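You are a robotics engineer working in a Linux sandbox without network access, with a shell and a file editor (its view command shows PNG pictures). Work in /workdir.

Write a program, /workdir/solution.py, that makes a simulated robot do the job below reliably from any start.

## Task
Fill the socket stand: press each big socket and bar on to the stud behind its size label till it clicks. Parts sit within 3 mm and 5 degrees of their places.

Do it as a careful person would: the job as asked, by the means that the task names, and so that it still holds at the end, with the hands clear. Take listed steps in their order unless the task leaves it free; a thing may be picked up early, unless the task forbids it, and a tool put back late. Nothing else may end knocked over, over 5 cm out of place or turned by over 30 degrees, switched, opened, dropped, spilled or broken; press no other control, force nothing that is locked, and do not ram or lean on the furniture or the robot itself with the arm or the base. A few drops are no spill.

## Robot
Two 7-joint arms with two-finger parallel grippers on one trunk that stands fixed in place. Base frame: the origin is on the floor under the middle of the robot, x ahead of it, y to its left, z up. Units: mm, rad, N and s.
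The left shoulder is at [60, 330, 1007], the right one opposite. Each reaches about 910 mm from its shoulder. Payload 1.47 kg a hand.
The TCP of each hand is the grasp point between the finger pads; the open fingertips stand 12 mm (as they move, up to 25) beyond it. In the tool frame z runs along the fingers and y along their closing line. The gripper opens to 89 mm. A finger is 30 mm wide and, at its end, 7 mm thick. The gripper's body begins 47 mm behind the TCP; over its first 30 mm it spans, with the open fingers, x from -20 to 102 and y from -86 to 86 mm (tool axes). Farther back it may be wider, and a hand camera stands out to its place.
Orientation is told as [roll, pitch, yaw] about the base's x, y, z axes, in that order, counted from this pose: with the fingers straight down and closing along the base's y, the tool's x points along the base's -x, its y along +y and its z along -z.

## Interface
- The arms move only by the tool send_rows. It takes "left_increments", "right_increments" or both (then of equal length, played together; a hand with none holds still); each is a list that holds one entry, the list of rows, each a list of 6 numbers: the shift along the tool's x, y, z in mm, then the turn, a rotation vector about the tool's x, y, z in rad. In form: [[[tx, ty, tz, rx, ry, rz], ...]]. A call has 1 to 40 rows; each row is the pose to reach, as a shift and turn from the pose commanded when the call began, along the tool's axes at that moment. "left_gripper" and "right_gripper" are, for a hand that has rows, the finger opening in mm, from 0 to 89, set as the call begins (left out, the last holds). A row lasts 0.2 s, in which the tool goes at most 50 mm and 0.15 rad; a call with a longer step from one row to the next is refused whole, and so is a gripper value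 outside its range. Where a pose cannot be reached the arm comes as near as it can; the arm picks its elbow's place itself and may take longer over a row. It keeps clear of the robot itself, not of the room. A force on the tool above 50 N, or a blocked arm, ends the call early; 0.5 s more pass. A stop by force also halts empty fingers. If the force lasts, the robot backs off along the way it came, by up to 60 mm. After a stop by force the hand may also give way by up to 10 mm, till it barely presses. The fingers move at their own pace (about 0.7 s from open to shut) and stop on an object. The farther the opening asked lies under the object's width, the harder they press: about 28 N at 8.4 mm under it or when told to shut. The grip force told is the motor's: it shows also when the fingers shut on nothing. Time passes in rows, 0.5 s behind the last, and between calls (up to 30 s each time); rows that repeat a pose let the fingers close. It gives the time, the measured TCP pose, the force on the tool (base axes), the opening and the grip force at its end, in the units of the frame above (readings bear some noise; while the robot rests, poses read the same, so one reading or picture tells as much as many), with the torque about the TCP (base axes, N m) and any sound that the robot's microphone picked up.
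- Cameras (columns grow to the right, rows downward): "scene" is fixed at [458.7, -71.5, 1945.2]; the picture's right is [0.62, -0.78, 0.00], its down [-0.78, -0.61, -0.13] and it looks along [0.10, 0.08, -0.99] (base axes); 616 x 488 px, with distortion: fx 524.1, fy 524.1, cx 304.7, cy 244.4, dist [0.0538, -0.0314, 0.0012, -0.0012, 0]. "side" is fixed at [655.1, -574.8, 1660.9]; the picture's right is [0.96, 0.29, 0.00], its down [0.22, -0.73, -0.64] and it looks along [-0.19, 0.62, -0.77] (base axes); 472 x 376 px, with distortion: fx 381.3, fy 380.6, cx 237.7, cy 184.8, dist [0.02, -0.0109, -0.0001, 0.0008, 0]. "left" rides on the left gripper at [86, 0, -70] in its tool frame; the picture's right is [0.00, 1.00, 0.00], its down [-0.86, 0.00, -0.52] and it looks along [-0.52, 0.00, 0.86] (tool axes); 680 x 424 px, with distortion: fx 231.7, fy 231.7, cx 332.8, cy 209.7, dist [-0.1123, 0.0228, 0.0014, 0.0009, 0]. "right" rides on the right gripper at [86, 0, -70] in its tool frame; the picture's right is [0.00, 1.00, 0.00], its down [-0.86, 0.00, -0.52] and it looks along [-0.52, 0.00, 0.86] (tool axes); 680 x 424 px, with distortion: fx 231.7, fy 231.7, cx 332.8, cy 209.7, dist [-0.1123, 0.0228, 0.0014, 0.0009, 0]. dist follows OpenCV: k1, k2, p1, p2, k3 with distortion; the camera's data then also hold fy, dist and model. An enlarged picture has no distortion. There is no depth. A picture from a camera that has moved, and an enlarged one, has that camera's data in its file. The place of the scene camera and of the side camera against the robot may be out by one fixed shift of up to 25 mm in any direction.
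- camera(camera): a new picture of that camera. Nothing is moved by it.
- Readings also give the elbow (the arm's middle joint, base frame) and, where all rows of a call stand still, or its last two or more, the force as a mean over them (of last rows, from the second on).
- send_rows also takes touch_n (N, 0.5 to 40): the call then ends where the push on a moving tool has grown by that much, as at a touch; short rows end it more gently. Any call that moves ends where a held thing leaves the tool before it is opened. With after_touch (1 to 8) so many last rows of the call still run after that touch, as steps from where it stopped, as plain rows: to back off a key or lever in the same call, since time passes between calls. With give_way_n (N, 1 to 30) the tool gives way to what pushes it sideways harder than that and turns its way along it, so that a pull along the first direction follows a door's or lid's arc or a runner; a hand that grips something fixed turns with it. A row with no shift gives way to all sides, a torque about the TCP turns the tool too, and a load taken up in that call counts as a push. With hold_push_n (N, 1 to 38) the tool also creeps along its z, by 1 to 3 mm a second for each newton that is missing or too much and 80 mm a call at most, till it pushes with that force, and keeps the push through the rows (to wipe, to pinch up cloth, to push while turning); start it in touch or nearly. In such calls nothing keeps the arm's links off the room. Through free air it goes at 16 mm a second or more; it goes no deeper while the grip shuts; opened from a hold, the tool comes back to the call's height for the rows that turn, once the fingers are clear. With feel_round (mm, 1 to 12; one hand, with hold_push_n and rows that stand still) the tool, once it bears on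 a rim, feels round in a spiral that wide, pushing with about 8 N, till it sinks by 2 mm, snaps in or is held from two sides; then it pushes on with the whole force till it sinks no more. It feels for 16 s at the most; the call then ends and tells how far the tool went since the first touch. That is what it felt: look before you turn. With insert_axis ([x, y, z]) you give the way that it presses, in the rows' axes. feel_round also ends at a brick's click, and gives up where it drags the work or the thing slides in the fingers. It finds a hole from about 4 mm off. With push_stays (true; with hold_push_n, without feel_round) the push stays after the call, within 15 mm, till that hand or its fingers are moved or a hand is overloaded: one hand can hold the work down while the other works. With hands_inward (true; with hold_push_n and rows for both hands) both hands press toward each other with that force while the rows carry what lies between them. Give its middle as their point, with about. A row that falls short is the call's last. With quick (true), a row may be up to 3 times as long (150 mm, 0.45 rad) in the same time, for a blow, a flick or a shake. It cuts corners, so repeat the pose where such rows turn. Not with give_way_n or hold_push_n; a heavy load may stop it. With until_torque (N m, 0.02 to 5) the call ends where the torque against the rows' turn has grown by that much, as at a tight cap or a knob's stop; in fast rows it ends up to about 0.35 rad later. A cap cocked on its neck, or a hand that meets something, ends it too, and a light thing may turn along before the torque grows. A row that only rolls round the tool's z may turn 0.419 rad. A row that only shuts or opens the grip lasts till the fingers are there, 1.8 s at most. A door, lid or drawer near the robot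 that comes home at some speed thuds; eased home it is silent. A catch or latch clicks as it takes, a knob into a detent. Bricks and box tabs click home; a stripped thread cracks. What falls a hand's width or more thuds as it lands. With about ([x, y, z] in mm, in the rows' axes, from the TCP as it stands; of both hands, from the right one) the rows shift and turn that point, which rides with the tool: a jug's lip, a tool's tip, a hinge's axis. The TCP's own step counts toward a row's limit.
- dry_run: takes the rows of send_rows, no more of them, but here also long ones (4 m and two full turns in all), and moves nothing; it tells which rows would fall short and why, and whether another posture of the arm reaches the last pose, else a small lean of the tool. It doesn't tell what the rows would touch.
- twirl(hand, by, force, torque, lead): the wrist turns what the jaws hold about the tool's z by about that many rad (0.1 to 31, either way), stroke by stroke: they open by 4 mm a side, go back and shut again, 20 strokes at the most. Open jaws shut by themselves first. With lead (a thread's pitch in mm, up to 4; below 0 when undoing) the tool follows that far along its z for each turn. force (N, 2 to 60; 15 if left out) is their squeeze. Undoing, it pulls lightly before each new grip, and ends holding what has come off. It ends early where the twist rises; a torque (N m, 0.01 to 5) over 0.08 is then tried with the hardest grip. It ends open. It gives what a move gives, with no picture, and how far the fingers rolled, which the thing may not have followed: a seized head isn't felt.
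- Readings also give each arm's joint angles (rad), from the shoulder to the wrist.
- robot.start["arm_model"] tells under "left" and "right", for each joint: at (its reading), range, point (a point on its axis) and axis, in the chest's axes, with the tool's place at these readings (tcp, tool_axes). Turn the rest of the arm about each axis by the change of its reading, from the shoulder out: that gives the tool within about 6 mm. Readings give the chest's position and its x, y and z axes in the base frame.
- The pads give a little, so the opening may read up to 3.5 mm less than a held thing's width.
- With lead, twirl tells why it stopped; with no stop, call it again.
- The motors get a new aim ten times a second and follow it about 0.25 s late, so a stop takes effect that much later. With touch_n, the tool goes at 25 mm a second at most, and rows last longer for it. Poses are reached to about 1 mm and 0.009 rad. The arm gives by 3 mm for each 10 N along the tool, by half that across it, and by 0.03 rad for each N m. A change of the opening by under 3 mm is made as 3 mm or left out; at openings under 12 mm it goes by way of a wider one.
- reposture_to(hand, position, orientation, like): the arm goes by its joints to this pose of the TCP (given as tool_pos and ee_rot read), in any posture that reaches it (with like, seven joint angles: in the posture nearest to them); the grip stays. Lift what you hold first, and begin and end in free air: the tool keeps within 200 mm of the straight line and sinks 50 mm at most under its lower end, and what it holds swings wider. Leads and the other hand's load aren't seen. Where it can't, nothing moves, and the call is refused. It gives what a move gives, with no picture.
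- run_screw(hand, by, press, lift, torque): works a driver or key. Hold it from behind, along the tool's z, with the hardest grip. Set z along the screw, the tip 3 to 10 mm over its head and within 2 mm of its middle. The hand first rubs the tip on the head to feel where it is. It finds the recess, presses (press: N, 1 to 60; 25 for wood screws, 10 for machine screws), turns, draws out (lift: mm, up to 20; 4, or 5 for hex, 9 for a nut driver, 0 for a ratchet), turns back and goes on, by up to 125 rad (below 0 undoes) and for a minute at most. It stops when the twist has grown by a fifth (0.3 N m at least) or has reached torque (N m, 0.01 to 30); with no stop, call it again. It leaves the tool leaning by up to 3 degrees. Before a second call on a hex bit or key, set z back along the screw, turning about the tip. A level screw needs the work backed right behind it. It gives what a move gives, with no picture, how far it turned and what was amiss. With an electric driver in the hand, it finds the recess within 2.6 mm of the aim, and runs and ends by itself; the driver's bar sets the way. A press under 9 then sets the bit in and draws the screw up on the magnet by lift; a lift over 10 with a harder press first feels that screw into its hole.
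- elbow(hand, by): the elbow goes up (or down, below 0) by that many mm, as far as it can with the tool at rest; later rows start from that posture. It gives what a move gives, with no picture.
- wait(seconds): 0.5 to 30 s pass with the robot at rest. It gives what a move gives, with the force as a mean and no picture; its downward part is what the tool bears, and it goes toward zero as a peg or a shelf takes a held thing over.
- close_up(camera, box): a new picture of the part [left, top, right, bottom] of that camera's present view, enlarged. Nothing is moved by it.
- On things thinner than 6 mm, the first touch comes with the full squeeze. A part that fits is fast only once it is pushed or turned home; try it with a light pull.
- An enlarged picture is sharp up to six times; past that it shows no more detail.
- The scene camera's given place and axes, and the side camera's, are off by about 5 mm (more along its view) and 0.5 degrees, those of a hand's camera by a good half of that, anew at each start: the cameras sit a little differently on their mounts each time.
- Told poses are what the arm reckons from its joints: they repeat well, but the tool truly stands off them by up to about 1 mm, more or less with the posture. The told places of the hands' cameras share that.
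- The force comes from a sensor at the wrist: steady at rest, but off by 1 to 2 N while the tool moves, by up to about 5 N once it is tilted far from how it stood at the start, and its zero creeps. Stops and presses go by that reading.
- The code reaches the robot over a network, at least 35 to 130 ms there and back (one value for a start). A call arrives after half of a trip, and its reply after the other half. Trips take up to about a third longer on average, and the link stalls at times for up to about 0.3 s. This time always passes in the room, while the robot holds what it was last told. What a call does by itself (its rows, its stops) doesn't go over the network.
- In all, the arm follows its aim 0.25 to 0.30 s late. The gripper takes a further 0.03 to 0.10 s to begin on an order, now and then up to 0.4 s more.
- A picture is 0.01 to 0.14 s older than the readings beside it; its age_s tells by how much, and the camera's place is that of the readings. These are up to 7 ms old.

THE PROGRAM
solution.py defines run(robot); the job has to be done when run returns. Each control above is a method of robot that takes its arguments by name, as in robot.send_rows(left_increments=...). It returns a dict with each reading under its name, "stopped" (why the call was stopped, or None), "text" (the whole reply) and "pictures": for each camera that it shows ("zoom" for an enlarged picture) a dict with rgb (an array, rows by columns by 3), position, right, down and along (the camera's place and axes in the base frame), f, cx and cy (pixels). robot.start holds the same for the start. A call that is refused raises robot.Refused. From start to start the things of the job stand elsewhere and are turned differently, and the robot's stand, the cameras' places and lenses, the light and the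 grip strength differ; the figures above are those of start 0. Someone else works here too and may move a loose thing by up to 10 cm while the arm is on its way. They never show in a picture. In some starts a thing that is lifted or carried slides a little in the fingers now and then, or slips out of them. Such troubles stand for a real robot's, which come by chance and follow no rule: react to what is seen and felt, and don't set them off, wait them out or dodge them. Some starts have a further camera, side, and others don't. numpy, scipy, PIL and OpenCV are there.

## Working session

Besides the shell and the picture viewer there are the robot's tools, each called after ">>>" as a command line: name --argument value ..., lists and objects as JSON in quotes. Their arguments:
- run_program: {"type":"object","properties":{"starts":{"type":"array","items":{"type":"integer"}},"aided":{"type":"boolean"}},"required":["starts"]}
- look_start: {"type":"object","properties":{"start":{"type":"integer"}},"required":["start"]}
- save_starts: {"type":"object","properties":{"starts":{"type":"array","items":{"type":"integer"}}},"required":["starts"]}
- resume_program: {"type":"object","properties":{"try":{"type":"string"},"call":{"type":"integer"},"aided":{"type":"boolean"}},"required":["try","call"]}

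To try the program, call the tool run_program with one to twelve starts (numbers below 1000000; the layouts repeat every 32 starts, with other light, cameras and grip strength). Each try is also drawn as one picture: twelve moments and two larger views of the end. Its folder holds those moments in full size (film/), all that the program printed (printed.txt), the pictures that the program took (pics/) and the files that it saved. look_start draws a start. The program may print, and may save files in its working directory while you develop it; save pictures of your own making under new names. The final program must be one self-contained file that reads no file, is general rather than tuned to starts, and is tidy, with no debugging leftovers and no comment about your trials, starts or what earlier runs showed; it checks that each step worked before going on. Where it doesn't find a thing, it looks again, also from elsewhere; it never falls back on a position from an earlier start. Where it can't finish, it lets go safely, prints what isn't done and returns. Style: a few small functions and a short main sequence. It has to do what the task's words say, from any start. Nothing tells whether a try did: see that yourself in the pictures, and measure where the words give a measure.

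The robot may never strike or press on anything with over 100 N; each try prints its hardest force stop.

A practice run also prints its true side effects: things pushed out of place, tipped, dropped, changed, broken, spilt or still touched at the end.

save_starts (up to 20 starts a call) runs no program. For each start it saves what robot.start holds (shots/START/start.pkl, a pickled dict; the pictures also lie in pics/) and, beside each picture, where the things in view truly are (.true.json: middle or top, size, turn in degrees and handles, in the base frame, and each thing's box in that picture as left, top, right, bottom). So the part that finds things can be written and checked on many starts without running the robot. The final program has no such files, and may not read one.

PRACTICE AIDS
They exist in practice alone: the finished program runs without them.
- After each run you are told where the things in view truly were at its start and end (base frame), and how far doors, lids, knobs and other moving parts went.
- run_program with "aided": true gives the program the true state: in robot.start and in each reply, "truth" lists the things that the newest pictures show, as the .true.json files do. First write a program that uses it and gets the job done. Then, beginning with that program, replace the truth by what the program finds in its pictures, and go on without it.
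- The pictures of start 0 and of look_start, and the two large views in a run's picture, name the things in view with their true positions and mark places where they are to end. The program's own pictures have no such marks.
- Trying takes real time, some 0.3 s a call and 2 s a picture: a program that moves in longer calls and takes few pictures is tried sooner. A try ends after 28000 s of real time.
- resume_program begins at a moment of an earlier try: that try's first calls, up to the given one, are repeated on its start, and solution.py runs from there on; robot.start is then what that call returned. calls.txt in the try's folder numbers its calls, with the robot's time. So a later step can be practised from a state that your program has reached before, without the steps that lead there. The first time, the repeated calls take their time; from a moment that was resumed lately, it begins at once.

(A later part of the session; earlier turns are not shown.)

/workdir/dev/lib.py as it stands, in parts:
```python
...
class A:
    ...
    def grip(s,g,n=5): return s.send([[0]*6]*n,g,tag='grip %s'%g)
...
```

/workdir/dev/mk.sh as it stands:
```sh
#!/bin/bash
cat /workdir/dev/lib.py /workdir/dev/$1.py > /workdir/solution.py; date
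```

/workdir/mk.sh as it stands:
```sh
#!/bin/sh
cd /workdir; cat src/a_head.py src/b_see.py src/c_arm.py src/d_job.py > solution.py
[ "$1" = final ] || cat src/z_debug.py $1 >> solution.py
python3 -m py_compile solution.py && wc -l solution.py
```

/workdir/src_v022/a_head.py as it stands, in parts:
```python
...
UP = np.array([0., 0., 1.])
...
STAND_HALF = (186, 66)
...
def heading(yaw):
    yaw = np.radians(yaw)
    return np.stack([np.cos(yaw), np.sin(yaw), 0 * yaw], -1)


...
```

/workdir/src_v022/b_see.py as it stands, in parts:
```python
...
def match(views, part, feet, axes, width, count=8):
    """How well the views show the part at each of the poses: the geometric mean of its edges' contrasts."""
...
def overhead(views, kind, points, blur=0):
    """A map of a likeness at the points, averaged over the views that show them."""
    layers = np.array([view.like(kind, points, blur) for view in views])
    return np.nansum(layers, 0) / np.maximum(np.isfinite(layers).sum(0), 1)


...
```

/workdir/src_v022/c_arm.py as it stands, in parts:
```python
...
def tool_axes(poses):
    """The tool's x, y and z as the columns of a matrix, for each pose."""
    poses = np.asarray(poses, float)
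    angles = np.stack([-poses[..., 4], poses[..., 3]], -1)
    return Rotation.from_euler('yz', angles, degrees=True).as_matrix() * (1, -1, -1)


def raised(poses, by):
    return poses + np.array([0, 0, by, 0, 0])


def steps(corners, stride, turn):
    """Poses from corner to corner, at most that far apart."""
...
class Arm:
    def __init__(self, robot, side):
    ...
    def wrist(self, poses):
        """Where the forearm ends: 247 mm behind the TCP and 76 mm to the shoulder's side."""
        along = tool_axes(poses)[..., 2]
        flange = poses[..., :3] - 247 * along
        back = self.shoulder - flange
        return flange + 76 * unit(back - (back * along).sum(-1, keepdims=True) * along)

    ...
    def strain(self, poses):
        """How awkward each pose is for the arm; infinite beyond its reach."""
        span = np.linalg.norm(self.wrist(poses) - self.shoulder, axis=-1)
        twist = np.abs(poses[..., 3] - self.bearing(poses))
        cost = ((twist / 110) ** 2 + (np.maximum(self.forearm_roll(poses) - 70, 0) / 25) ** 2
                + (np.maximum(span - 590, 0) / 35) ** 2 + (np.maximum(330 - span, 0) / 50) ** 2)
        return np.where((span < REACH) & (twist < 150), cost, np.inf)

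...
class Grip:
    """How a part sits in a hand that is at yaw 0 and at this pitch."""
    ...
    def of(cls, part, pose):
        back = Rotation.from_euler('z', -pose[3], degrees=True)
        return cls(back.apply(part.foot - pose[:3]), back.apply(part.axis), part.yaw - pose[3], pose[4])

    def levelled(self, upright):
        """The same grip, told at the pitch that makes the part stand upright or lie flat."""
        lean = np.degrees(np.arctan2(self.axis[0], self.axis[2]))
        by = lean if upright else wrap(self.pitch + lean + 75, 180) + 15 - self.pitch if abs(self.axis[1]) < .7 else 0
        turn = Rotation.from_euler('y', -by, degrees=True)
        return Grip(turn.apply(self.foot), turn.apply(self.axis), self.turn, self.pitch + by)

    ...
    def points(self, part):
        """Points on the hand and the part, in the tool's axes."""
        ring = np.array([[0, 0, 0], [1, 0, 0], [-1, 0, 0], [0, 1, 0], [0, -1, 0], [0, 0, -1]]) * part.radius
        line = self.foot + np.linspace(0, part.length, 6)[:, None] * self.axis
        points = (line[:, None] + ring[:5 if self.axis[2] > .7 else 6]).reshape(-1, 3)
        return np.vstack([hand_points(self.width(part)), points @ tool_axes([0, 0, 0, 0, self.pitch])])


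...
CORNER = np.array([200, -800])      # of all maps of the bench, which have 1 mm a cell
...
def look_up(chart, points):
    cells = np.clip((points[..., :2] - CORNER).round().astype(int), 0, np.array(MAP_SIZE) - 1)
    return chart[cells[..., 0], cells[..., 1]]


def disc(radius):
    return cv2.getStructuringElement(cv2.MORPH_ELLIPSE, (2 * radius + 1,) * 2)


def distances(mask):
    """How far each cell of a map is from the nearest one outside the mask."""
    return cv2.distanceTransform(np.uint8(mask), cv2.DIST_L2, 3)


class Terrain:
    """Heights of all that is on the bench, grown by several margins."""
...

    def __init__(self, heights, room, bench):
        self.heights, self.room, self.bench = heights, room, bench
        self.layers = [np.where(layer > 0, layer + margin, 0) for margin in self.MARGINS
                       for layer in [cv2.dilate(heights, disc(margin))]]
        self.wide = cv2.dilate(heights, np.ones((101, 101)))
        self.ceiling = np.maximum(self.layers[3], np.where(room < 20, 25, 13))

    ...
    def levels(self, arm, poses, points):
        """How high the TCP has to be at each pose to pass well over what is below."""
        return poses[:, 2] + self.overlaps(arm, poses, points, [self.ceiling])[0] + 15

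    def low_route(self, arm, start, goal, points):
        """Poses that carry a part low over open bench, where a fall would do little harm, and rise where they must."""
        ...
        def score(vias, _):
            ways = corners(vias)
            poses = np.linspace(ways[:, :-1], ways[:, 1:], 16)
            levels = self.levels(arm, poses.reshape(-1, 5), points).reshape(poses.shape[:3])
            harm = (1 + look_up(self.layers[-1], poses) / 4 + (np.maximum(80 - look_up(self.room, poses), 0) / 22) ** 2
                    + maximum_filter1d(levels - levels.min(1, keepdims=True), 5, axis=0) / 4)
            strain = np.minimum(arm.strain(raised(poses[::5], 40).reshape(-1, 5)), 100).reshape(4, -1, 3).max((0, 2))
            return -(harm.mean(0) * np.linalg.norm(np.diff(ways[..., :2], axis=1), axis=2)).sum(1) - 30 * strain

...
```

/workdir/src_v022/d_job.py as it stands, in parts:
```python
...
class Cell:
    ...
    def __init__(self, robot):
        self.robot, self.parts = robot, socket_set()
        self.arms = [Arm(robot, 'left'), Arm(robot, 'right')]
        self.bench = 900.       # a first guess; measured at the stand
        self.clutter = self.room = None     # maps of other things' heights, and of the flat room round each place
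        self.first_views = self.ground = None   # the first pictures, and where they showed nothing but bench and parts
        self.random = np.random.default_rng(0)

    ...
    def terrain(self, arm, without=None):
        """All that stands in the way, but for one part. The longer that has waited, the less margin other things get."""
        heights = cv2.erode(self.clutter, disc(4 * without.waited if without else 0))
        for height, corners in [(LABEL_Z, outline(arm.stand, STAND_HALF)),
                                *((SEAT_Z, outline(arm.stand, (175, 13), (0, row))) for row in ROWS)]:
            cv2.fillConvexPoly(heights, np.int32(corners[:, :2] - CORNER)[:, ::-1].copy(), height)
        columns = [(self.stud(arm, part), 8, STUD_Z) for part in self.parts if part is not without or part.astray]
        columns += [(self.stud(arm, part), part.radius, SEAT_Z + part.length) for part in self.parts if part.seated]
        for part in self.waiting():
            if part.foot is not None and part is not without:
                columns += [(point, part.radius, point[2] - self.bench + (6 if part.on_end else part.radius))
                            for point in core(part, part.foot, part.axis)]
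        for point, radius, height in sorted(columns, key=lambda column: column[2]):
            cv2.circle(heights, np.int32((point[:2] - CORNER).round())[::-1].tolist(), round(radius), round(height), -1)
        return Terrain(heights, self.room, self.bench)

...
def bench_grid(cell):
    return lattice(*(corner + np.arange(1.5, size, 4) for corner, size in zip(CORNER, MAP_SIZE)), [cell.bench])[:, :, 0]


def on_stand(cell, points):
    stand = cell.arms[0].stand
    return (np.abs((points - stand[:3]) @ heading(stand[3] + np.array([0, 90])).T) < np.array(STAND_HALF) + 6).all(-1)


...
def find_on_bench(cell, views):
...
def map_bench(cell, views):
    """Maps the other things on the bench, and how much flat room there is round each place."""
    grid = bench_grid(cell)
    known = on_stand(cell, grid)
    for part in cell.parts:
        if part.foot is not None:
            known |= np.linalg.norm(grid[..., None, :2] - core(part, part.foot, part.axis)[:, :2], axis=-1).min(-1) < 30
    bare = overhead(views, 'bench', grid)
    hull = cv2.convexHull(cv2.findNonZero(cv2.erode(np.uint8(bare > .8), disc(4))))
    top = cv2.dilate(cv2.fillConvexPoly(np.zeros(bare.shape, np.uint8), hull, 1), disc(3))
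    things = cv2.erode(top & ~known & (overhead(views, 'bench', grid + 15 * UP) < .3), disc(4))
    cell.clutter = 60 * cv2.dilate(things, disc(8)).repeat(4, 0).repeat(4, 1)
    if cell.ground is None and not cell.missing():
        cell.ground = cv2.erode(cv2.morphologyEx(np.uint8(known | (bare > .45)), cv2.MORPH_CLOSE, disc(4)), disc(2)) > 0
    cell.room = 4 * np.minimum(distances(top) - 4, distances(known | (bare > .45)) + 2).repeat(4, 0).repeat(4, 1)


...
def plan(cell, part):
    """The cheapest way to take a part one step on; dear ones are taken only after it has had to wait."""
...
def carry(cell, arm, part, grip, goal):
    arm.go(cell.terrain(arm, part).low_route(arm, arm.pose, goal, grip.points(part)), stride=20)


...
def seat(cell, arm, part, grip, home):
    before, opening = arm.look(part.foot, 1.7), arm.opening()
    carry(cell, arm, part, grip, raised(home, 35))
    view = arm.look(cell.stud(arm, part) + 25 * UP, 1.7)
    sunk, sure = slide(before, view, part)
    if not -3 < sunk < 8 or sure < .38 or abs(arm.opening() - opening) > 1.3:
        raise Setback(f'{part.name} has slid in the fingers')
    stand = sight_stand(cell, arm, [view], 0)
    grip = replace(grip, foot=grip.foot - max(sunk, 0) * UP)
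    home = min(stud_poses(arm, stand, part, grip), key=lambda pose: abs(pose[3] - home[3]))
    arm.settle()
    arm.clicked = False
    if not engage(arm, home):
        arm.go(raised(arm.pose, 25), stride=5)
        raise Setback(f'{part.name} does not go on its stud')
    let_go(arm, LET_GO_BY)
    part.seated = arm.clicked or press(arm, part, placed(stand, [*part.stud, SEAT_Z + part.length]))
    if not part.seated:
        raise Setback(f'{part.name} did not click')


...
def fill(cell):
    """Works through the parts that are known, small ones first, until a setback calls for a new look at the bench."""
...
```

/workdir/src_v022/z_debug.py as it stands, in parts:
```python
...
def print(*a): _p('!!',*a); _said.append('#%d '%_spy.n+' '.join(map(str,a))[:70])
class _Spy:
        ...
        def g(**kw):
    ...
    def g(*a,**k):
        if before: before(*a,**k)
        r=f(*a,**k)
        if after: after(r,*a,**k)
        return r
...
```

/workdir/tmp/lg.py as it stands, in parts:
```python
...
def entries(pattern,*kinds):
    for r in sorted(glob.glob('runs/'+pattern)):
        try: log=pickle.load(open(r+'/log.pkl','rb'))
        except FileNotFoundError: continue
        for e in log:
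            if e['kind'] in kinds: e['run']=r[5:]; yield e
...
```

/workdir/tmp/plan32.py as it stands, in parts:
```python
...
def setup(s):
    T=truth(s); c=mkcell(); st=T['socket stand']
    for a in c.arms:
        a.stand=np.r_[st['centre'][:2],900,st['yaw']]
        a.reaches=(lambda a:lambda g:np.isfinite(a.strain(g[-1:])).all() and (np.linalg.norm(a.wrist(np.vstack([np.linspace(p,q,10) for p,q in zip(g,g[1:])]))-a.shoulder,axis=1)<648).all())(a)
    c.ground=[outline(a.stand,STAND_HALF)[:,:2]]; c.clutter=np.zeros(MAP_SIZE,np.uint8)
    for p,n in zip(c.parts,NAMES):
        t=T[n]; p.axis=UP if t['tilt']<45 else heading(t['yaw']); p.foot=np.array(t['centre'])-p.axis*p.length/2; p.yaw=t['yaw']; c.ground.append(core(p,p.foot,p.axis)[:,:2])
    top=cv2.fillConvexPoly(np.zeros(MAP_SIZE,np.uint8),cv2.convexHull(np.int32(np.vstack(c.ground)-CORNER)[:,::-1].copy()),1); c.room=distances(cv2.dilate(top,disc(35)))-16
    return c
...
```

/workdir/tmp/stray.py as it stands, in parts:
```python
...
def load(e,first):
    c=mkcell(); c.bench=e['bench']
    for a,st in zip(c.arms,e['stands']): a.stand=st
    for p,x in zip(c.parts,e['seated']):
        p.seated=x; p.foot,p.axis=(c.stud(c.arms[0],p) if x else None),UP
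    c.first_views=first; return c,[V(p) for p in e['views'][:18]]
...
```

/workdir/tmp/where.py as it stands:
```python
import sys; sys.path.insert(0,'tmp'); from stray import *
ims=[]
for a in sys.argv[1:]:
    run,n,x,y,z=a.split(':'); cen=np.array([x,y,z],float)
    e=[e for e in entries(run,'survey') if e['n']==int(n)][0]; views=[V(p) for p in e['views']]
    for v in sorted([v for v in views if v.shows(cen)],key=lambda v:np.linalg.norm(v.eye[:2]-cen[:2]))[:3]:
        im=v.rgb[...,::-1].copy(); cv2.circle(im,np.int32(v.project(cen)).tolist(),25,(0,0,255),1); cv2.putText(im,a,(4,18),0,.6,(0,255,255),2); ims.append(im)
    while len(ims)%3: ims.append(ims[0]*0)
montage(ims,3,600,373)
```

View /workdir/runs/022_start28/film.png

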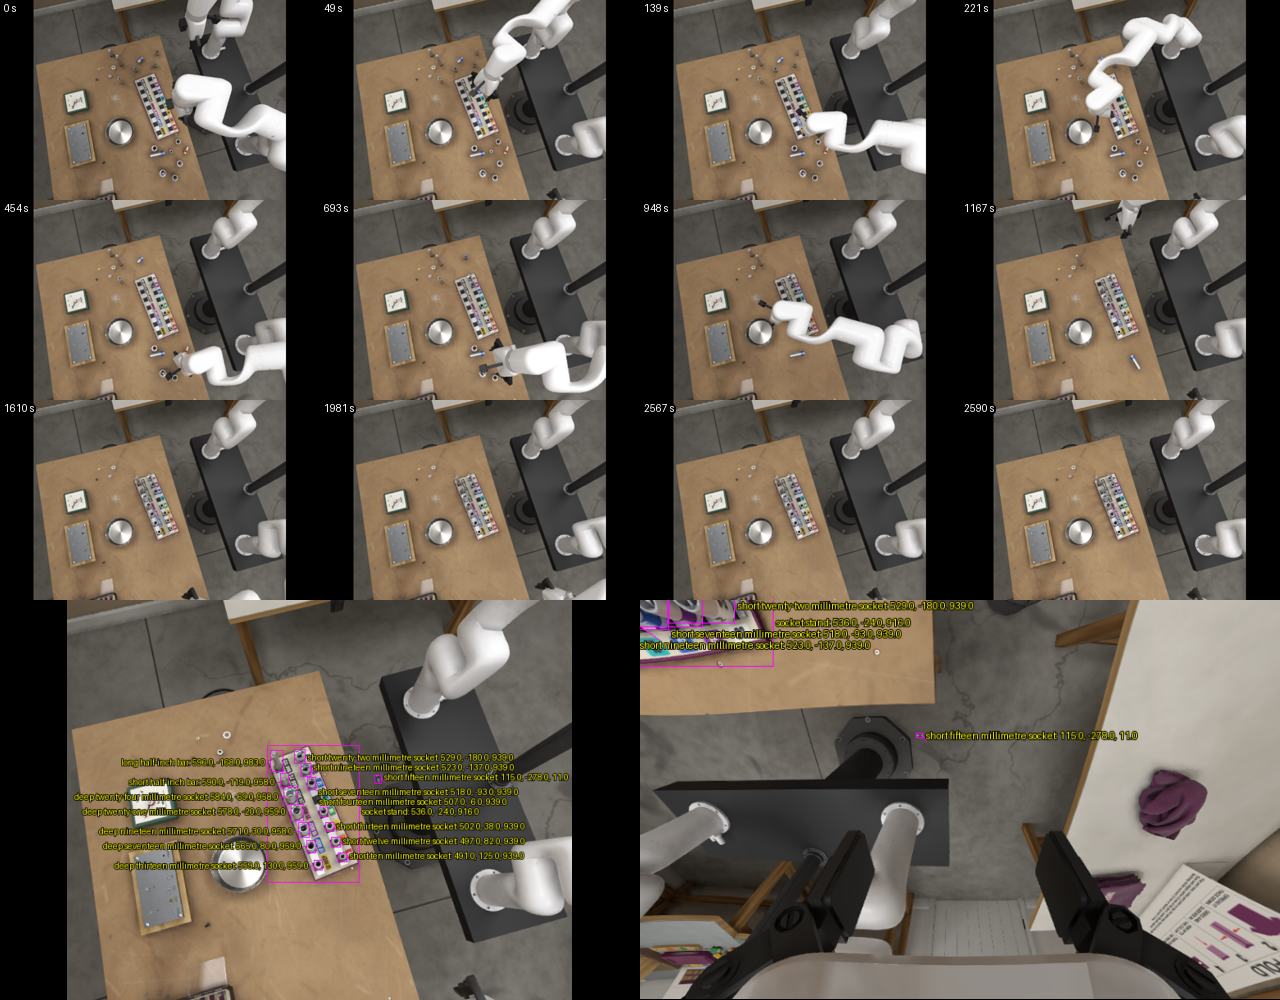

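```bash
cd /workdir && grep -n -B6 -A6 "^ *#157" runs/022_start28/dbg.txt | cut -c1-220 | head -40; sed -n 150,160p runs/022_start28/calls.txt | cut -c1-200; python3 tmp/slips.py '019*' '020*' '022*' '01[5-8]*'
```

```text
47-   ENGAGED 14 True click True pitch 0 depth 0.0 TRUE [-0.4 -0.4  0. ] t0 y0
48-   let go F [ 4.   2.9 -1.5] [507.4  -5.7 959.2  66.3  -0. ] J[ 0.2  0.3  0.5  1.7 -0.2  1.2 -0.4]
49-== 15 #146 t=242 
50-   seen 15 [ 479.9 -257.   899.7]  err [-0.1 -1.  -0.3] yaw 0.5 tilt 0
51-   plan right [ 479.9 -257.   938.7   20.     0. ] -> [513.  -49.6 959.1  70.5   0. ] seat cost 0
52-   picked #155 gap 22.0 off [-0.2 -0.2  0.6  0.4  0. ] INHAND [ 0.7  0.1 -0.1] t0 y0 J[-0.1 -0.1  0.3  2.2  0.   1.  -0.2]
53:      #157 [454.1 -96.4 979.4] F [ 0.5 -0.1  0.1] gap 0.0 stopped in row 15 (right hand): the held thing left the tool; the commanded pose is now the measured one 
54-!! the right arm was stopped: stopped in row 15 (right hand): the held thing left the tool; the commanded pose is now the measured one
55-      #159 [ 453.8  -96.2 1090. ] F [0.2 0.  0.3] gap 30.1  thud, thud
56-   stand [-0.2 -0.1 -0.1 -0. ] labels 13 off [0. 0. 0. 0. 0.] False J[ 0.2 -0.3 -0.4  1.9 -0.   1.1 -0.2]
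57-   stand [ 0.3 -0.2  0.  -0. ] labels 12 off [0. 0. 0. 0. 0.] False J[-0.2 -0.3 -0.1  1.9  0.1  1.2 -0.3]
58-survey #245 t=394: 12(L); 15?; 17(L); 19; 22; 13 deep; 17 deep(L); 19 deep; 21 deep; 24 deep; bar 75; bar 125;
59-   SURVEY MISS 15 [115.0, -278.0, 11.0] 90
150 246.6 s dry_run
151 248.9 s send_rows
152 248.9 s close_up
153 250.3 s send_rows
154 252.9 s send_rows
155 254.4 s send_rows
156 254.4 s close_up
157 258.4 s send_rows
158 259.7 s send_rows
159 261.3 s send_rows
160 264.6 s send_rowsTraceback (most recent call last):
  File "/workdir/tmp/slips.py", line 19, in <module>
    print(r[5:],name.ljust(8),step.ljust(5),'at',np.int32(rel),'OVER' if (abs(rel[:2])<np.array(STAND_HALF)+10).all() else '    ','moved %3d'%np.linalg.norm((c-pos)[:2]),'tilt %3d'%t['tilt'],'FLOOR' if c[2]<800 else 'ONSTAND' if (abs(rc[:2])<np.array(STAND_HALF)).all() else '')
                              ^^^^^^^^^^
AttributeError: 'NoneType' object has no attribute 'ljust'
```

```bash
cd /workdir && cat tmp/routes.py; python3 tmp/slips.py '019*' '020*' '022*' '018*' '017*' 2>&1 | cut -c1-110
```

```text
import sys; sys.path.insert(0,'tmp'); from plan32 import *
import off
stats=[]
def draw(s):
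    c=setup(s); rng=np.random.default_rng(s); im=np.dstack([np.uint8(np.clip(c.terrain(c.arms[0]).heights*2.,0,255))]*3); im[c.room<=0]=(60,30,0)
    def advance(c,p):
        w=plan(c,p); g,goal=w.grasp,w.goal; grip=Grip.of(p,g).levelled(w.step!='lay')
        r=c.terrain(w.arm,p).low_route(w.arm,g,raised(goal,35 if w.step=='seat' else 25),grip.points(p)); r=steps(np.vstack([g,r]),5,2)
        low=np.array([(q[:3]+grip.points(p)[-30:]@tool_axes(q).T)[:,2].min() for q in r])-900; on=on_stand(c,r[:,:3])
        stats.append((w.step=='seat',len(r),on.sum(),low[on].max(initial=0),low.max(),(look_up(c.room,r)<50).sum(),(low*on).sum(),p.length))
        for q,h in zip(r,low): cv2.circle(im,np.int32(q[:2]-CORNER)[::-1].tolist(),1,(0,255,0) if h<45 else (0,255,255) if h<70 else (0,0,255),-1)
        if w.step=='seat': p.seated=True
        else:
            turn=Rotation.from_euler('z',goal[3],degrees=True); was=p.upright; p.foot,p.axis=goal[:3]+turn.apply(grip.foot),turn.apply(grip.axis); p.relays=p.relays+1 if was==p.upright else 0; p.yaw=goal[3]+grip.turn+(0 if was else rng.uniform(0,90))
    off.advance=advance; off.fill(c)
    return im[100:650,350:1400][::-1,::-1]
ims=[draw(s) for s in map(int,sys.argv[1:])]
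S=np.array(stats,float)
for name,m in (('short',(S[:,0]>0)&(S[:,7]<50)),('tall',(S[:,0]>0)&(S[:,7]>50)),('other',S[:,0]==0)):
    print(name,m.sum(),'len %.0f  over stand %.0f mm  top over stand %.0f (>70: %.0f%%)  top %.0f  near edge %.0f mm  area %.0f'%(5*S[m,1].mean(),5*S[m,2].mean(),S[m,3].mean(),100*(S[m,3]>70).mean(),S[m,4].mean(),5*S[m,5].mean(),5*S[m,6].mean()))
cv2.imwrite('tmp/m.png',np.vstack([np.hstack(ims[i:i+2]) for i in (0,2)]))
Traceback (most recent call last):
  File "/workdir/tmp/slips.py", line 19, in <module>
    print(r[5:],name.ljust(8),step.ljust(5),'at',np.int32(rel),'OVER' if (abs(rel[:2])<np.array(STAND_HALF)+10
                              ^^^^^^^^^^
AttributeError: 'NoneType' object has no attribute 'ljust'
```

```bash
cd /workdir && cat > tmp/slips.py <<'EOF'
import sys,re,glob; sys.path.insert(0,'tmp'); from lg import *
for r in sorted(sum([glob.glob('runs/'+p) for p in sys.argv[1:]],[])):
    try: L=open(r+'/dbg.txt').read().split('\n'); sv=[e for e in entries(r[5:],'survey')]
    except FileNotFoundError: continue
    name=None; step='?'; g=None
    for i,l in enumerate(L):
        m=re.match(r'== (.*) #',l)
        if m: name=m.group(1)
        m=re.match(r'   seen (.*?) \[',l)
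        if m: name=m.group(1)
        m=re.match(r'   plan \w+ \[(.*?)\].* (seat|stand|lay) cost',l)
        if m: step=m.group(2); g=np.array(m.group(1).split(),float)
        m=re.match(r'\s+#(\d+) \[(.*?)\].*row (\d+).*held thing left',l)
        if m and g is not None:
            n=int(m.group(1)); pos=np.array(m.group(2).split(),float); e=[e for e in sv if e['n']>n]
            if not e or 'stands' not in e[0]: continue
            t=e[0]['truth'][name]; st=e[0]['stands'][0]; R=np.array([heading(st[3]),heading(st[3]+90),UP]).T
            rel=(pos-st[:3])@R; c=np.array(t['centre']); rc=(c-st[:3])@R
            print(r[5:],name.ljust(8),step.ljust(5),'row',m.group(3).rjust(2),'lift %3d went %3d'%(pos[2]-g[2],np.linalg.norm((pos-g[:3])[:2])),'at',np.int32(rel),'OVER' if (abs(rel[:2])<np.array(STAND_HALF)+10).all() else '    ','moved %3d'%np.linalg.norm((c-pos)[:2]),'tilt %3d'%t['tilt'],'FLOOR' if c[2]<800 else 'ONSTAND' if (abs(rc[:2])<np.array(STAND_HALF)).all() else '')
EOF
python3 tmp/slips.py '019*' '020*' '022*' '018*' '017*' 2>&1 | cut -c1-120
```

```text
018_start16 bar 125  seat  row  3 lift  56 went 143 at [150  42 170] OVER moved   0 tilt   0 ONSTAND
019_start1 19       seat  row 11 lift  25 went 311 at [ 12 145  64]      moved  40 tilt   0 
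019_start11 12       seat  row  6 lift  32 went  26 at [-303 -109   71]      moved  17 tilt  90 
019_start11 22       seat  row 13 lift  33 went 168 at [-138  -97   72]      moved  32 tilt   0 
019_start11 12       lay   row 18 lift  22 went 127 at [-409  -73   50]      moved  10 tilt  90 
019_start11 19       seat  row  8 lift  43 went  63 at [-237  -91   82]      moved  32 tilt   0 
019_start11 12       seat  row  8 lift  64 went 295 at [-112  -34  103] OVER moved  79 tilt  92 
019_start2 15       seat  row 13 lift  39 went 145 at [134  81  78]      moved 136 tilt  90 
019_start2 22       seat  row  7 lift  37 went  62 at [-232  -61   76]      moved  31 tilt   0 
019_start2 12       seat  row 17 lift  42 went 191 at [-183  -98   81]      moved  36 tilt   0 
019_start2 15       seat  row 15 lift  53 went 169 at [110  78  92]      moved  13 tilt   0 
019_start7 24 deep  seat  row 13 lift  41 went 397 at [ 26  99 121]      moved  39 tilt   0 
019_start7 bar 125  seat  row 12 lift  50 went 110 at [151  37 165] OVER moved 112 tilt  92 
020_start11 14       seat  row  7 lift  27 went  24 at [247 -73  66]      moved  17 tilt   0 
020_start12 13       seat  row  8 lift 123 went   1 at [339  92 163]      moved  24 tilt  90 
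020_start12 10       lay   row  5 lift  50 went  17 at [-232  -19   82]      moved  21 tilt  90 
020_start12 10       stand row  9 lift  40 went   1 at [-441  -33   72]      moved   3 tilt  90 
020_start12 14       seat  row  7 lift  56 went 291 at [-22 -24  96] OVER moved  38 tilt  99 ONSTAND
020_start12 bar 75   seat  row 14 lift  27 went 104 at [169  97  92]      moved  40 tilt   0 
020_start12 bar 75   seat  row  3 lift  78 went 122 at [102  46 143] OVER moved   3 tilt   0 ONSTAND
020_start12 bar 125  seat  row  3 lift  58 went 149 at [145  53 173] OVER moved  10 tilt   0 ONSTAND
020_start18 14       seat  row  8 lift  39 went  81 at [206 -65  78]      moved   7 tilt  90 
020_start19 15       seat  row  5 lift  39 went  19 at [211  -7  78]      moved  16 tilt   0 
020_start19 17 deep  seat  row  7 lift  29 went  73 at [-263   72  107]      moved   8 tilt  90 
020_start2 19       seat  row  7 lift  40 went  56 at [-176  -89   79]      moved  48 tilt   0 
020_start2 19       seat  row 10 lift  38 went 120 at [-104  -84   77]      moved  16 tilt  90 
020_start2 24 deep  seat  row  5 lift  28 went  29 at [-347   79  105]      moved  30 tilt   0 
020_start2 bar 75   seat  row 20 lift  55 went 234 at [102  41 118] OVER moved  54 tilt  80 
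020_start5 17 deep  seat  row 13 lift 105 went  89 at [-146   90  183]      moved  12 tilt   0 
020_start5 bar 75   lay   row 10 lift  27 went 113 at [285   3  58]      moved  92 tilt  94 
022_start27 22       seat  row  6 lift  35 went  38 at [-275   22   75]      moved  42 tilt   0 
022_start27 13 deep  seat  row  5 lift  28 went  48 at [215 -84 107]      moved  44 tilt   0 
022_start27 24 deep  seat  row  5 lift  28 went  48 at [-346   61  106]      moved  44 tilt   0 
022_start28 15       seat  row 15 lift  40 went 162 at [ 62 -91  80]      moved 384 tilt  90 FLOOR
022_start28 17       seat  row  5 lift  28 went  39 at [255 -66  67]      moved  39 tilt   0 
022_start28 17 deep  stand row 20 lift  45 went  49 at [-295    7   77]      moved  28 tilt  90 
022_start29 19 deep  seat  row  8 lift  29 went  86 at [-275   63  108]      moved  49 tilt   0 
```

```bash
cd /workdir && cat > tmp/real_routes.py <<'EOF'
import sys; sys.path.insert(0,'tmp'); from stray import *
import os
def real(run):
    f='tmp/cs/first_%s.pkl'%run
    if not os.path.exists(f):
        e=next(entries(run,'survey')); c,views=load(e,None); off.find_on_bench(c,views); off.map_bench(c,views)
        pickle.dump(dict(e=dict(e,views=[]),found=[(p.foot,p.axis) for p in c.parts],clutter=c.clutter,room=c.room,bare=overhead(views,'bench',bench_grid(c))),open(f,'wb'))
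    k=pickle.load(open(f,'rb')); c,_=load(k['e'],None); c.clutter,c.room=k['clutter'],k['room']; c.bare=k['bare']
    for p,(fo,a) in zip(c.parts,k['found']): p.foot,p.axis=fo,a; p.yaw=k['e']['truth'][p.name]['yaw']
    for a in c.arms: a.reaches=(lambda a:lambda g:np.isfinite(a.strain(g[-1:])).all() and (np.linalg.norm(a.wrist(np.vstack([np.linspace(p,q,10) for p,q in zip(g,g[1:])]))-a.shoulder,axis=1)<648).all())(a)
    return c
stats=[]
def draw(run):
    c=real(run); rng=np.random.default_rng(0); im=np.dstack([np.uint8(np.clip(c.terrain(c.arms[0]).heights*2.,0,255))]*3); im[(c.room<20)&(im[...,0]==0)]=(90,50,0); im[c.room<=0]=(60,30,0)
    def advance(c,p):
        w=plan(c,p); g,goal=w.grasp,w.goal; grip=Grip.of(p,g).levelled(w.step!='lay')
        r=c.terrain(w.arm,p).low_route(w.arm,g,raised(goal,getattr(off,'OVER_STUD',35) if w.step=='seat' else 25),grip.points(p)); r=steps(np.vstack([g,r]),5,2)
        low=np.array([(q[:3]+grip.points(p)[-30:]@tool_axes(q).T)[:,2].min() for q in r])-900; on=on_stand(c,r[:,:3])
        stats.append((w.step=='seat',len(r),on.sum(),low[on].max(initial=0),low.max(),(look_up(c.room,r)<50).sum(),(low*on).sum(),p.length,np.mean(low[~on])))
        for q,h in zip(r,low): cv2.circle(im,np.int32(q[:2]-CORNER)[::-1].tolist(),1,(255,255,0) if h<32 else (0,255,0) if h<45 else (0,255,255) if h<70 else (0,0,255),-1)
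        if w.step=='seat': p.seated=True
        else:
            turn=Rotation.from_euler('z',goal[3],degrees=True); was=p.upright; p.foot,p.axis=goal[:3]+turn.apply(grip.foot),turn.apply(grip.axis); p.relays=p.relays+1 if was==p.upright else 0; p.yaw=goal[3]+grip.turn+(0 if was else rng.uniform(0,90))
    off.advance=advance; off.fill(c)
    return im[100:650,400:1350][::-1,::-1]
if __name__=='__main__':
    ims=[draw(s) for s in sys.argv[1:]]
    S=np.array(stats,float)
    for name,m in (('short',(S[:,0]>0)&(S[:,7]<50)),('tall',(S[:,0]>0)&(S[:,7]>50)),('other',S[:,0]==0)):
        print(name,m.sum(),'len %.0f  over stand %.0f mm  top over stand %.0f (>70: %.0f%%)  top %.0f  near edge %.0f mm  area %.0f mean off stand %.0f'%(5*S[m,1].mean(),5*S[m,2].mean(),S[m,3].mean(),100*(S[m,3]>70).mean(),S[m,4].mean(),5*S[m,5].mean(),5*S[m,6].mean(),S[m,8].mean()))
    cv2.imwrite('tmp/m.png',np.vstack([np.hstack(ims[i:i+2]) for i in (0,2)]))
EOF
python3 tmp/real_routes.py 022_start28 022_start26 022_start29 022_start31
```

```text
short 32 len 485  over stand 116 mm  top over stand 57 (>70: 6%)  top 57  near edge 113 mm  area 6265 mean off stand 31
tall 28 len 454  over stand 65 mm  top over stand 55 (>70: 4%)  top 55  near edge 20 mm  area 3592 mean off stand 31
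other 15 len 373  over stand 0 mm  top over stand 0 (>70: 0%)  top 33  near edge 14 mm  area 0 mean off stand 28
```

View /workdir/tmp/m.png

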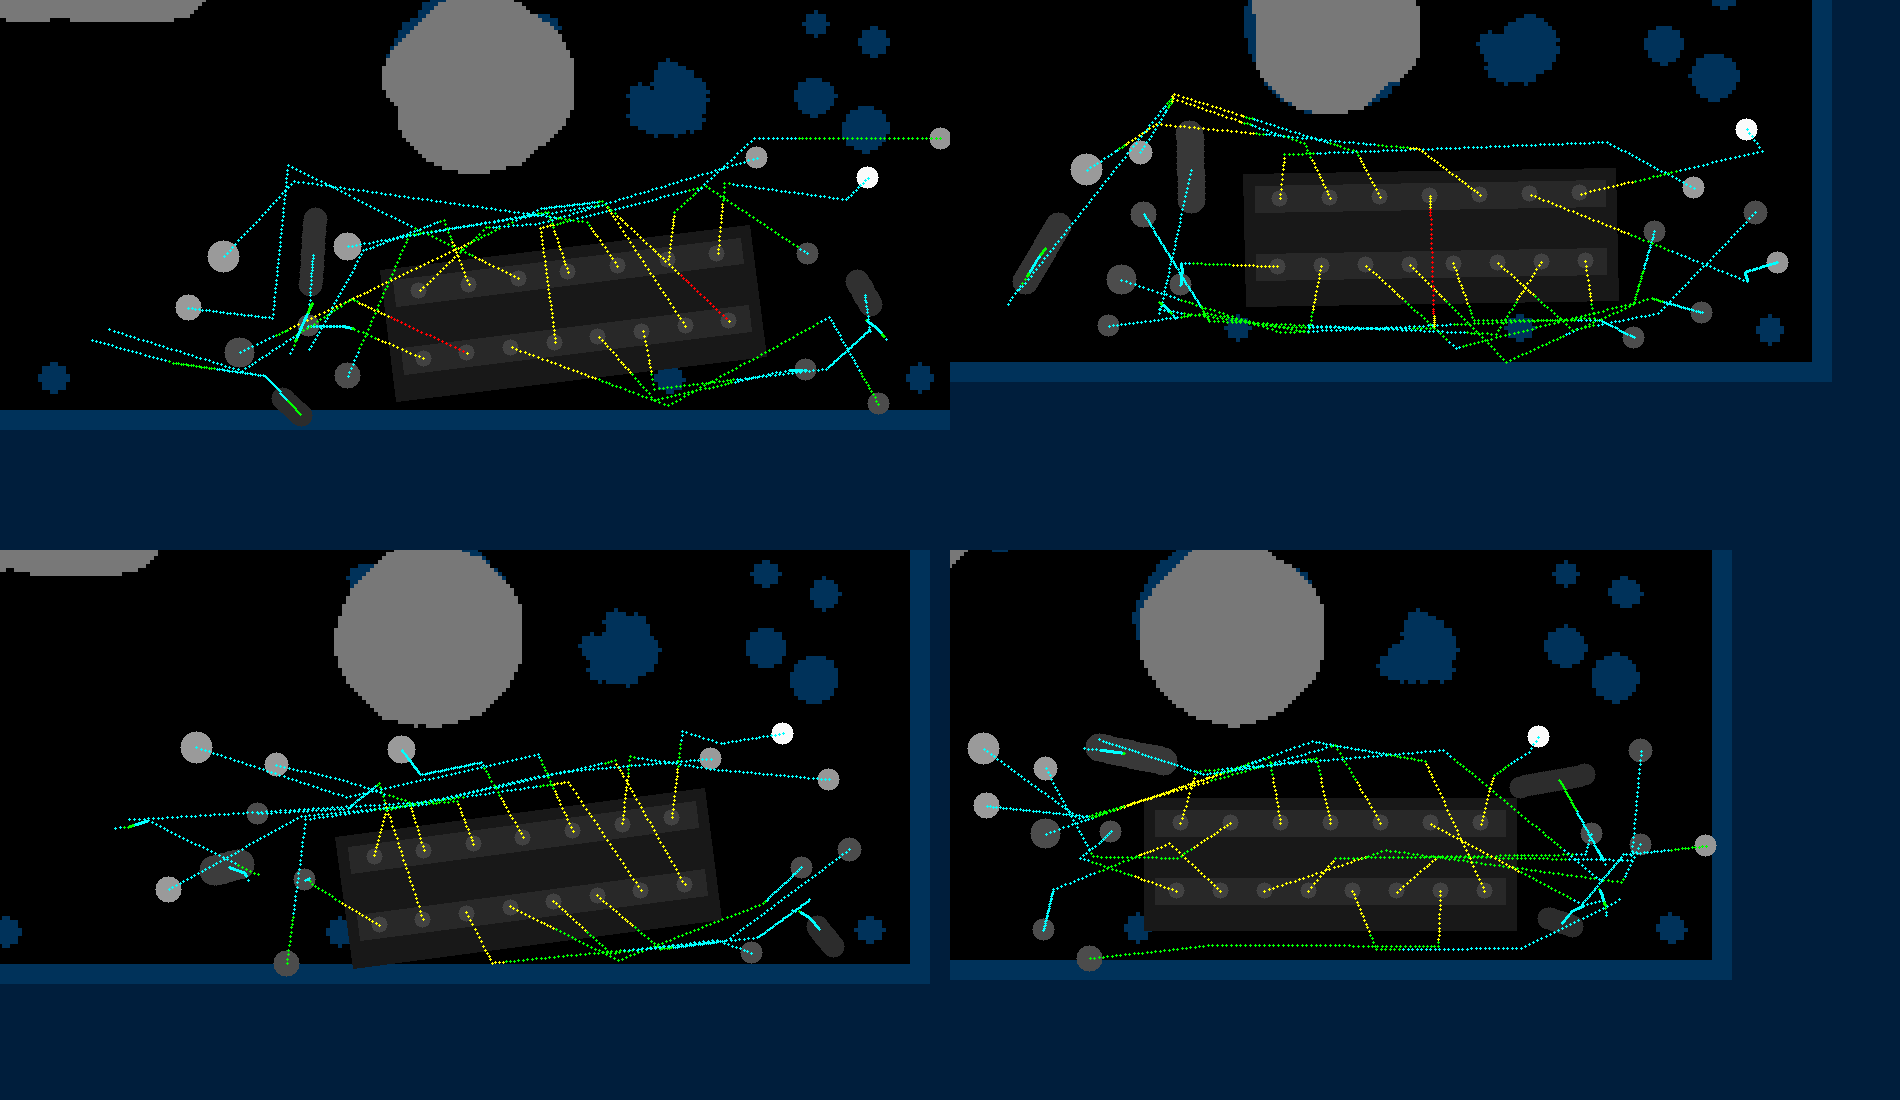

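```bash
cd /workdir && python3 tmp/where.py 022_start28:245:430:-125:900 022_start28:245:690:-300:900 2>&1 | tail -3; grep "^survey" runs/022_start28/dbg.txt | head -2
```

```text
survey #71 t=107: 10; 12(L); 13; 14; 15; 17(L); 19; 22; 13 deep; 17 deep(L); 19 deep; 21 deep; 24 deep; bar 75; bar 125;
survey #245 t=394: 12(L); 15?; 17(L); 19; 22; 13 deep; 17 deep(L); 19 deep; 21 deep; 24 deep; bar 75; bar 125;
```

View /workdir/tmp/m.png

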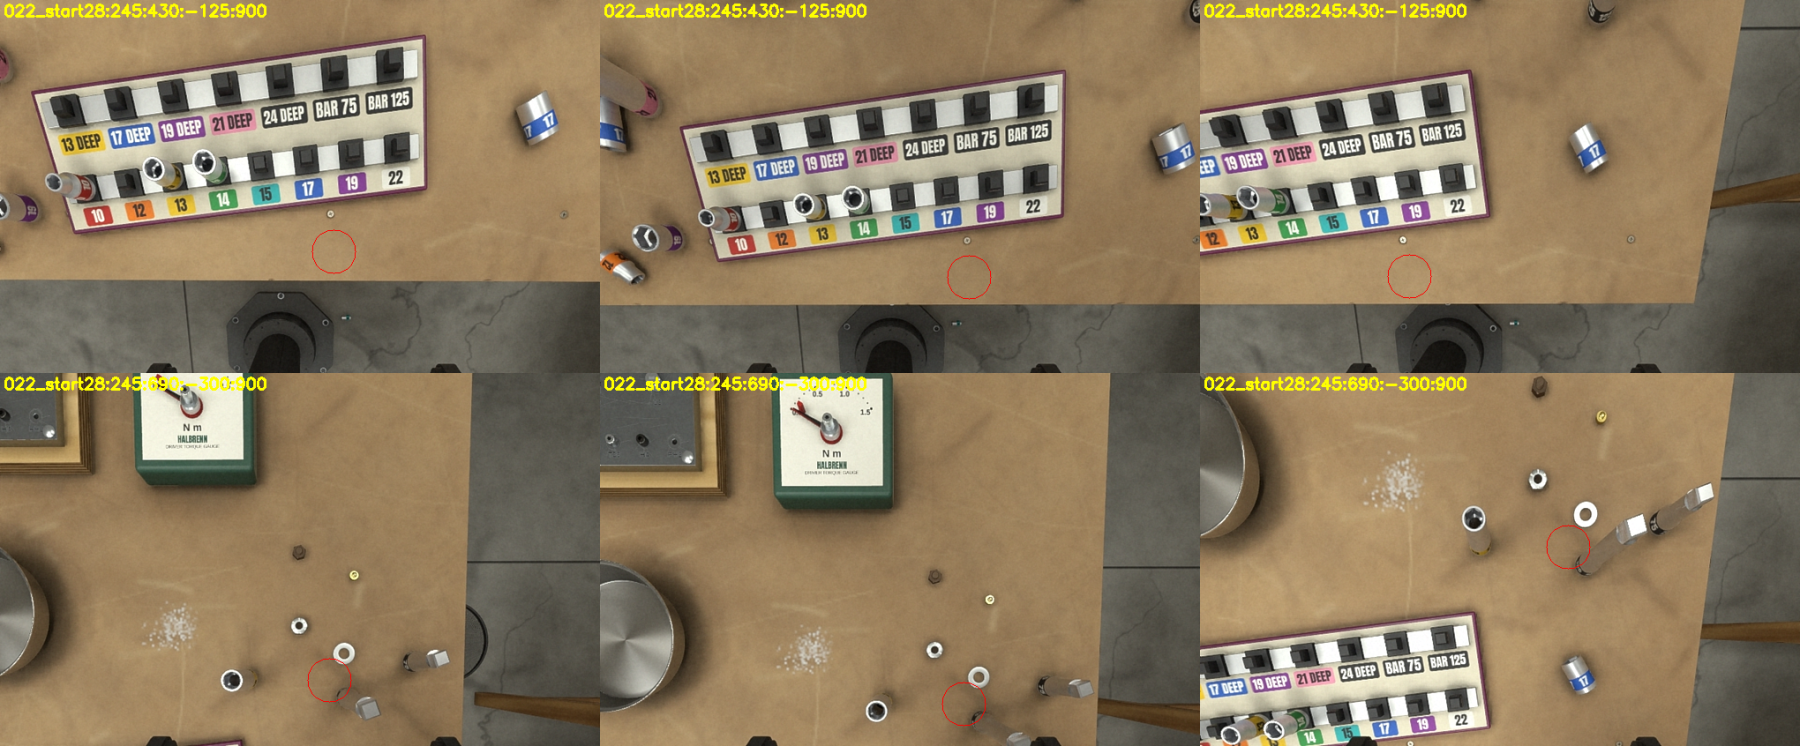

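```bash
cd /workdir && python3 - <<'EOF'
s=open('src/c_arm.py').read()
s=s.replace('''    def __init__(self, heights, room, bench):
        self.heights, self.room, self.bench = heights, room, bench''','''    def __init__(self, heights, edge, bench):
        self.heights, self.edge, self.bench = heights, edge, bench''')
s=s.replace("self.ceiling = np.maximum(self.layers[3], np.where(room < 20, 25, 13))","self.ceiling = np.maximum(self.layers[3], 17)")
s=s.replace("[self.ceiling])[0] + 15","[self.ceiling])[0] + 11")
s=s.replace('''            harm = (1 + look_up(self.layers[-1], poses) / 4 + (np.maximum(80 - look_up(self.room, poses), 0) / 22) ** 2
                    + maximum_filter1d(levels - levels.min(1, keepdims=True), 5, axis=0) / 4)''','''            harm = (1 + 6 * (look_up(self.layers[-1], poses) > 0) + 28 * np.exp(-look_up(self.edge, poses) / 42)
                    + maximum_filter1d(levels - levels.min(1, keepdims=True), 5, axis=0) / 6)''')
open('src/c_arm.py','w').write(s)
s=open('src/d_job.py').read()
s=s.replace("return Terrain(heights, self.room, self.bench)","return Terrain(heights, self.edge, self.bench)")
s=s.replace("        self.clutter = self.room = None     # maps of other things' heights, and of the flat room round each place\n",
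"        self.clutter = None     # a map of other things' heights\n        self.edge = self.room = None            # maps of how far it is to the bench's edge, and to anything uneven\n")
s=s.replace("    cell.room = 4 * np.minimum(distances(top) - 4, distances(known | (bare > .45)) + 2).repeat(4, 0).repeat(4, 1)",
"    cell.edge, flat = (4 * distances(mask).repeat(4, 0).repeat(4, 1) for mask in (cv2.erode(top, disc(3)), known | (bare > .45)))\n    cell.room = np.minimum(cell.edge, flat + 8)")
s=s.replace("carry(cell, arm, part, grip, raised(home, 35))","carry(cell, arm, part, grip, raised(home, 32))")
open('src/d_job.py','w').write(s)
s=open('tmp/real_routes.py').read()
s=s.replace("room=c.room,bare","room=c.room,edge=c.edge,bare").replace("c.clutter,c.room=k['clutter'],k['room']","c.clutter,c.room,c.edge=k['clutter'],k['room'],k['edge']").replace("im[c.room<=0]","im[c.edge<=0]").replace("look_up(c.room,r)<50","look_up(c.edge,r)<60").replace("'OVER_STUD',35","'OVER_STUD',32")
open('tmp/real_routes.py','w').write(s)
s=open('tmp/plan32.py').read()
s=s.replace("c.room=distances(","c.edge=c.room=distances(")
open('tmp/plan32.py','w').write(s)
EOF
rm tmp/cs/first_*; python3 tmp/real_routes.py 022_start28 022_start26 022_start29 022_start31
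```

```text
short 32 len 500  over stand 156 mm  top over stand 55 (>70: 12%)  top 55  near edge 15 mm  area 7813 mean off stand 31
tall 28 len 438  over stand 55 mm  top over stand 52 (>70: 0%)  top 52  near edge 6 mm  area 2822 mean off stand 30
other 15 len 384  over stand 0 mm  top over stand 0 (>70: 0%)  top 32  near edge 50 mm  area 0 mean off stand 27
```

View /workdir/tmp/m.png

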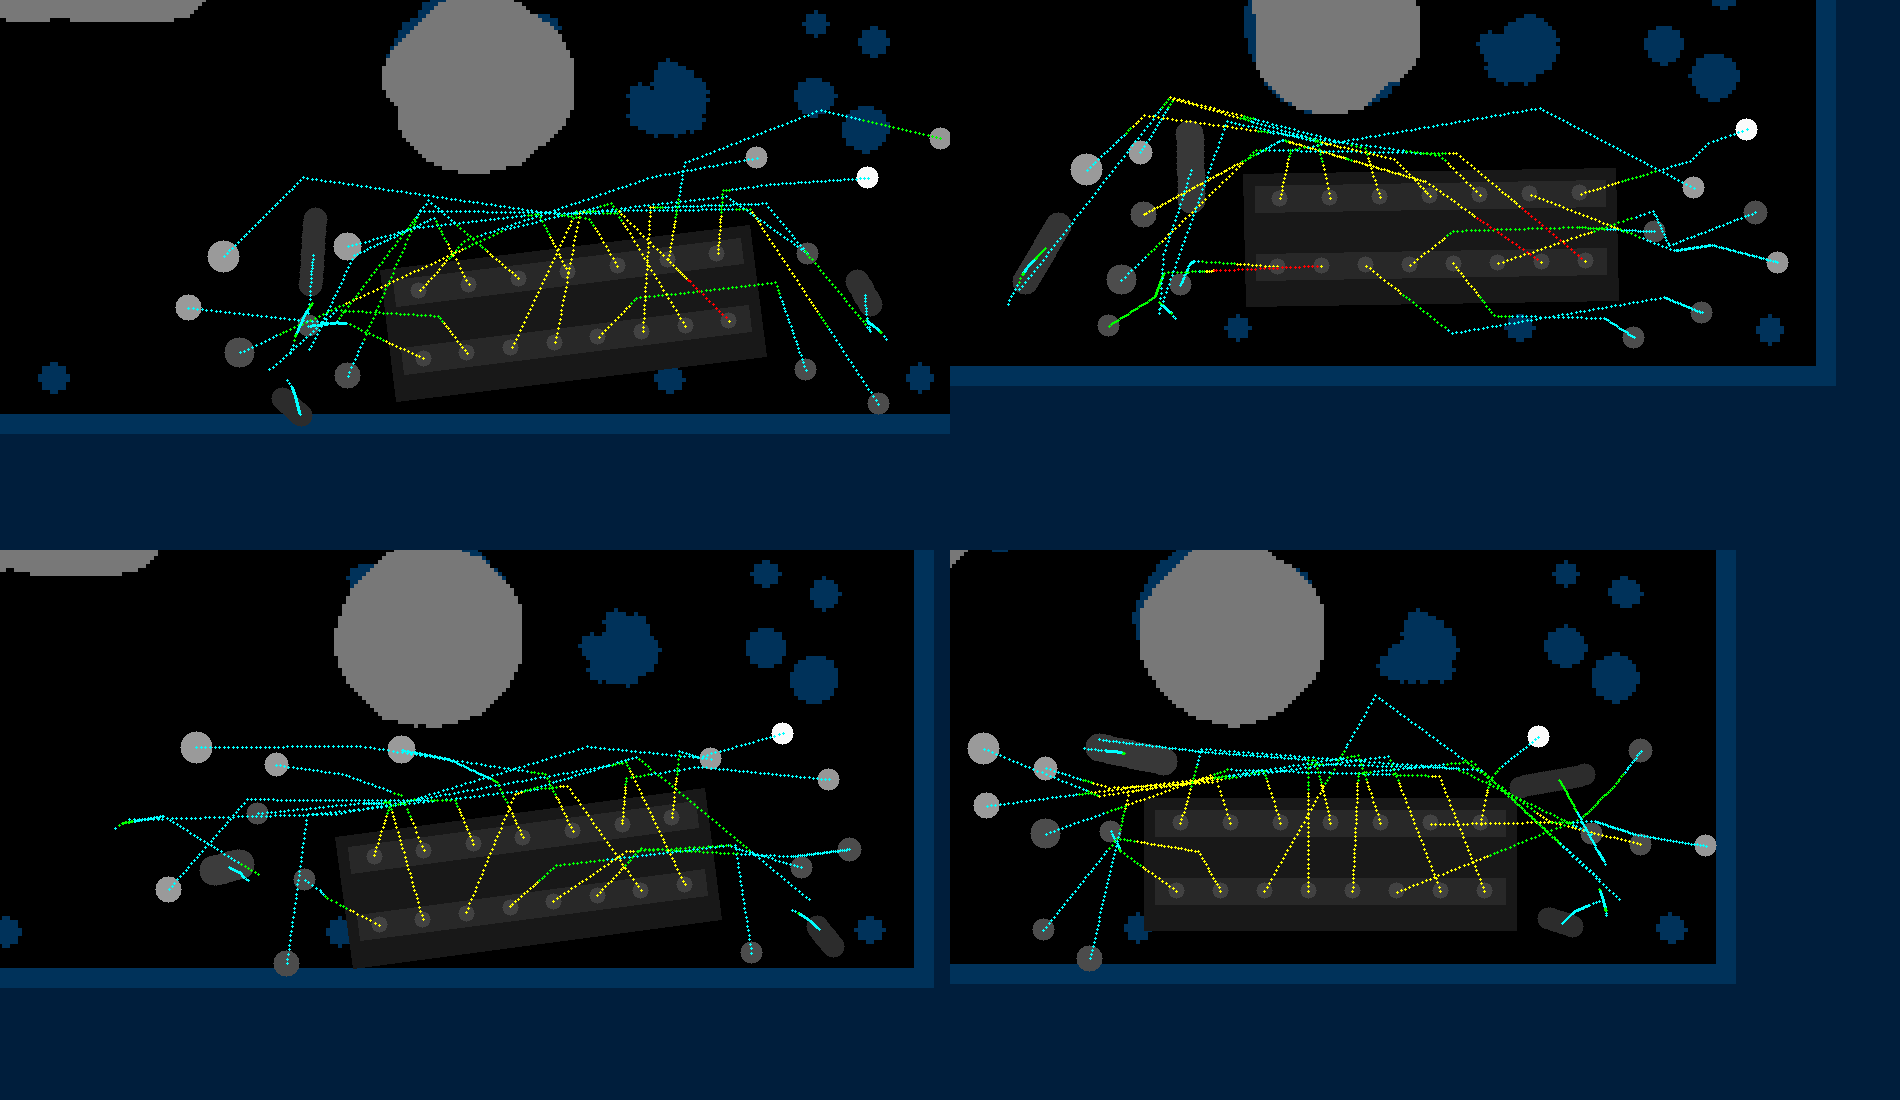

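```bash
cd /workdir && ./mk.sh
```

```text
1466 solution.py
```

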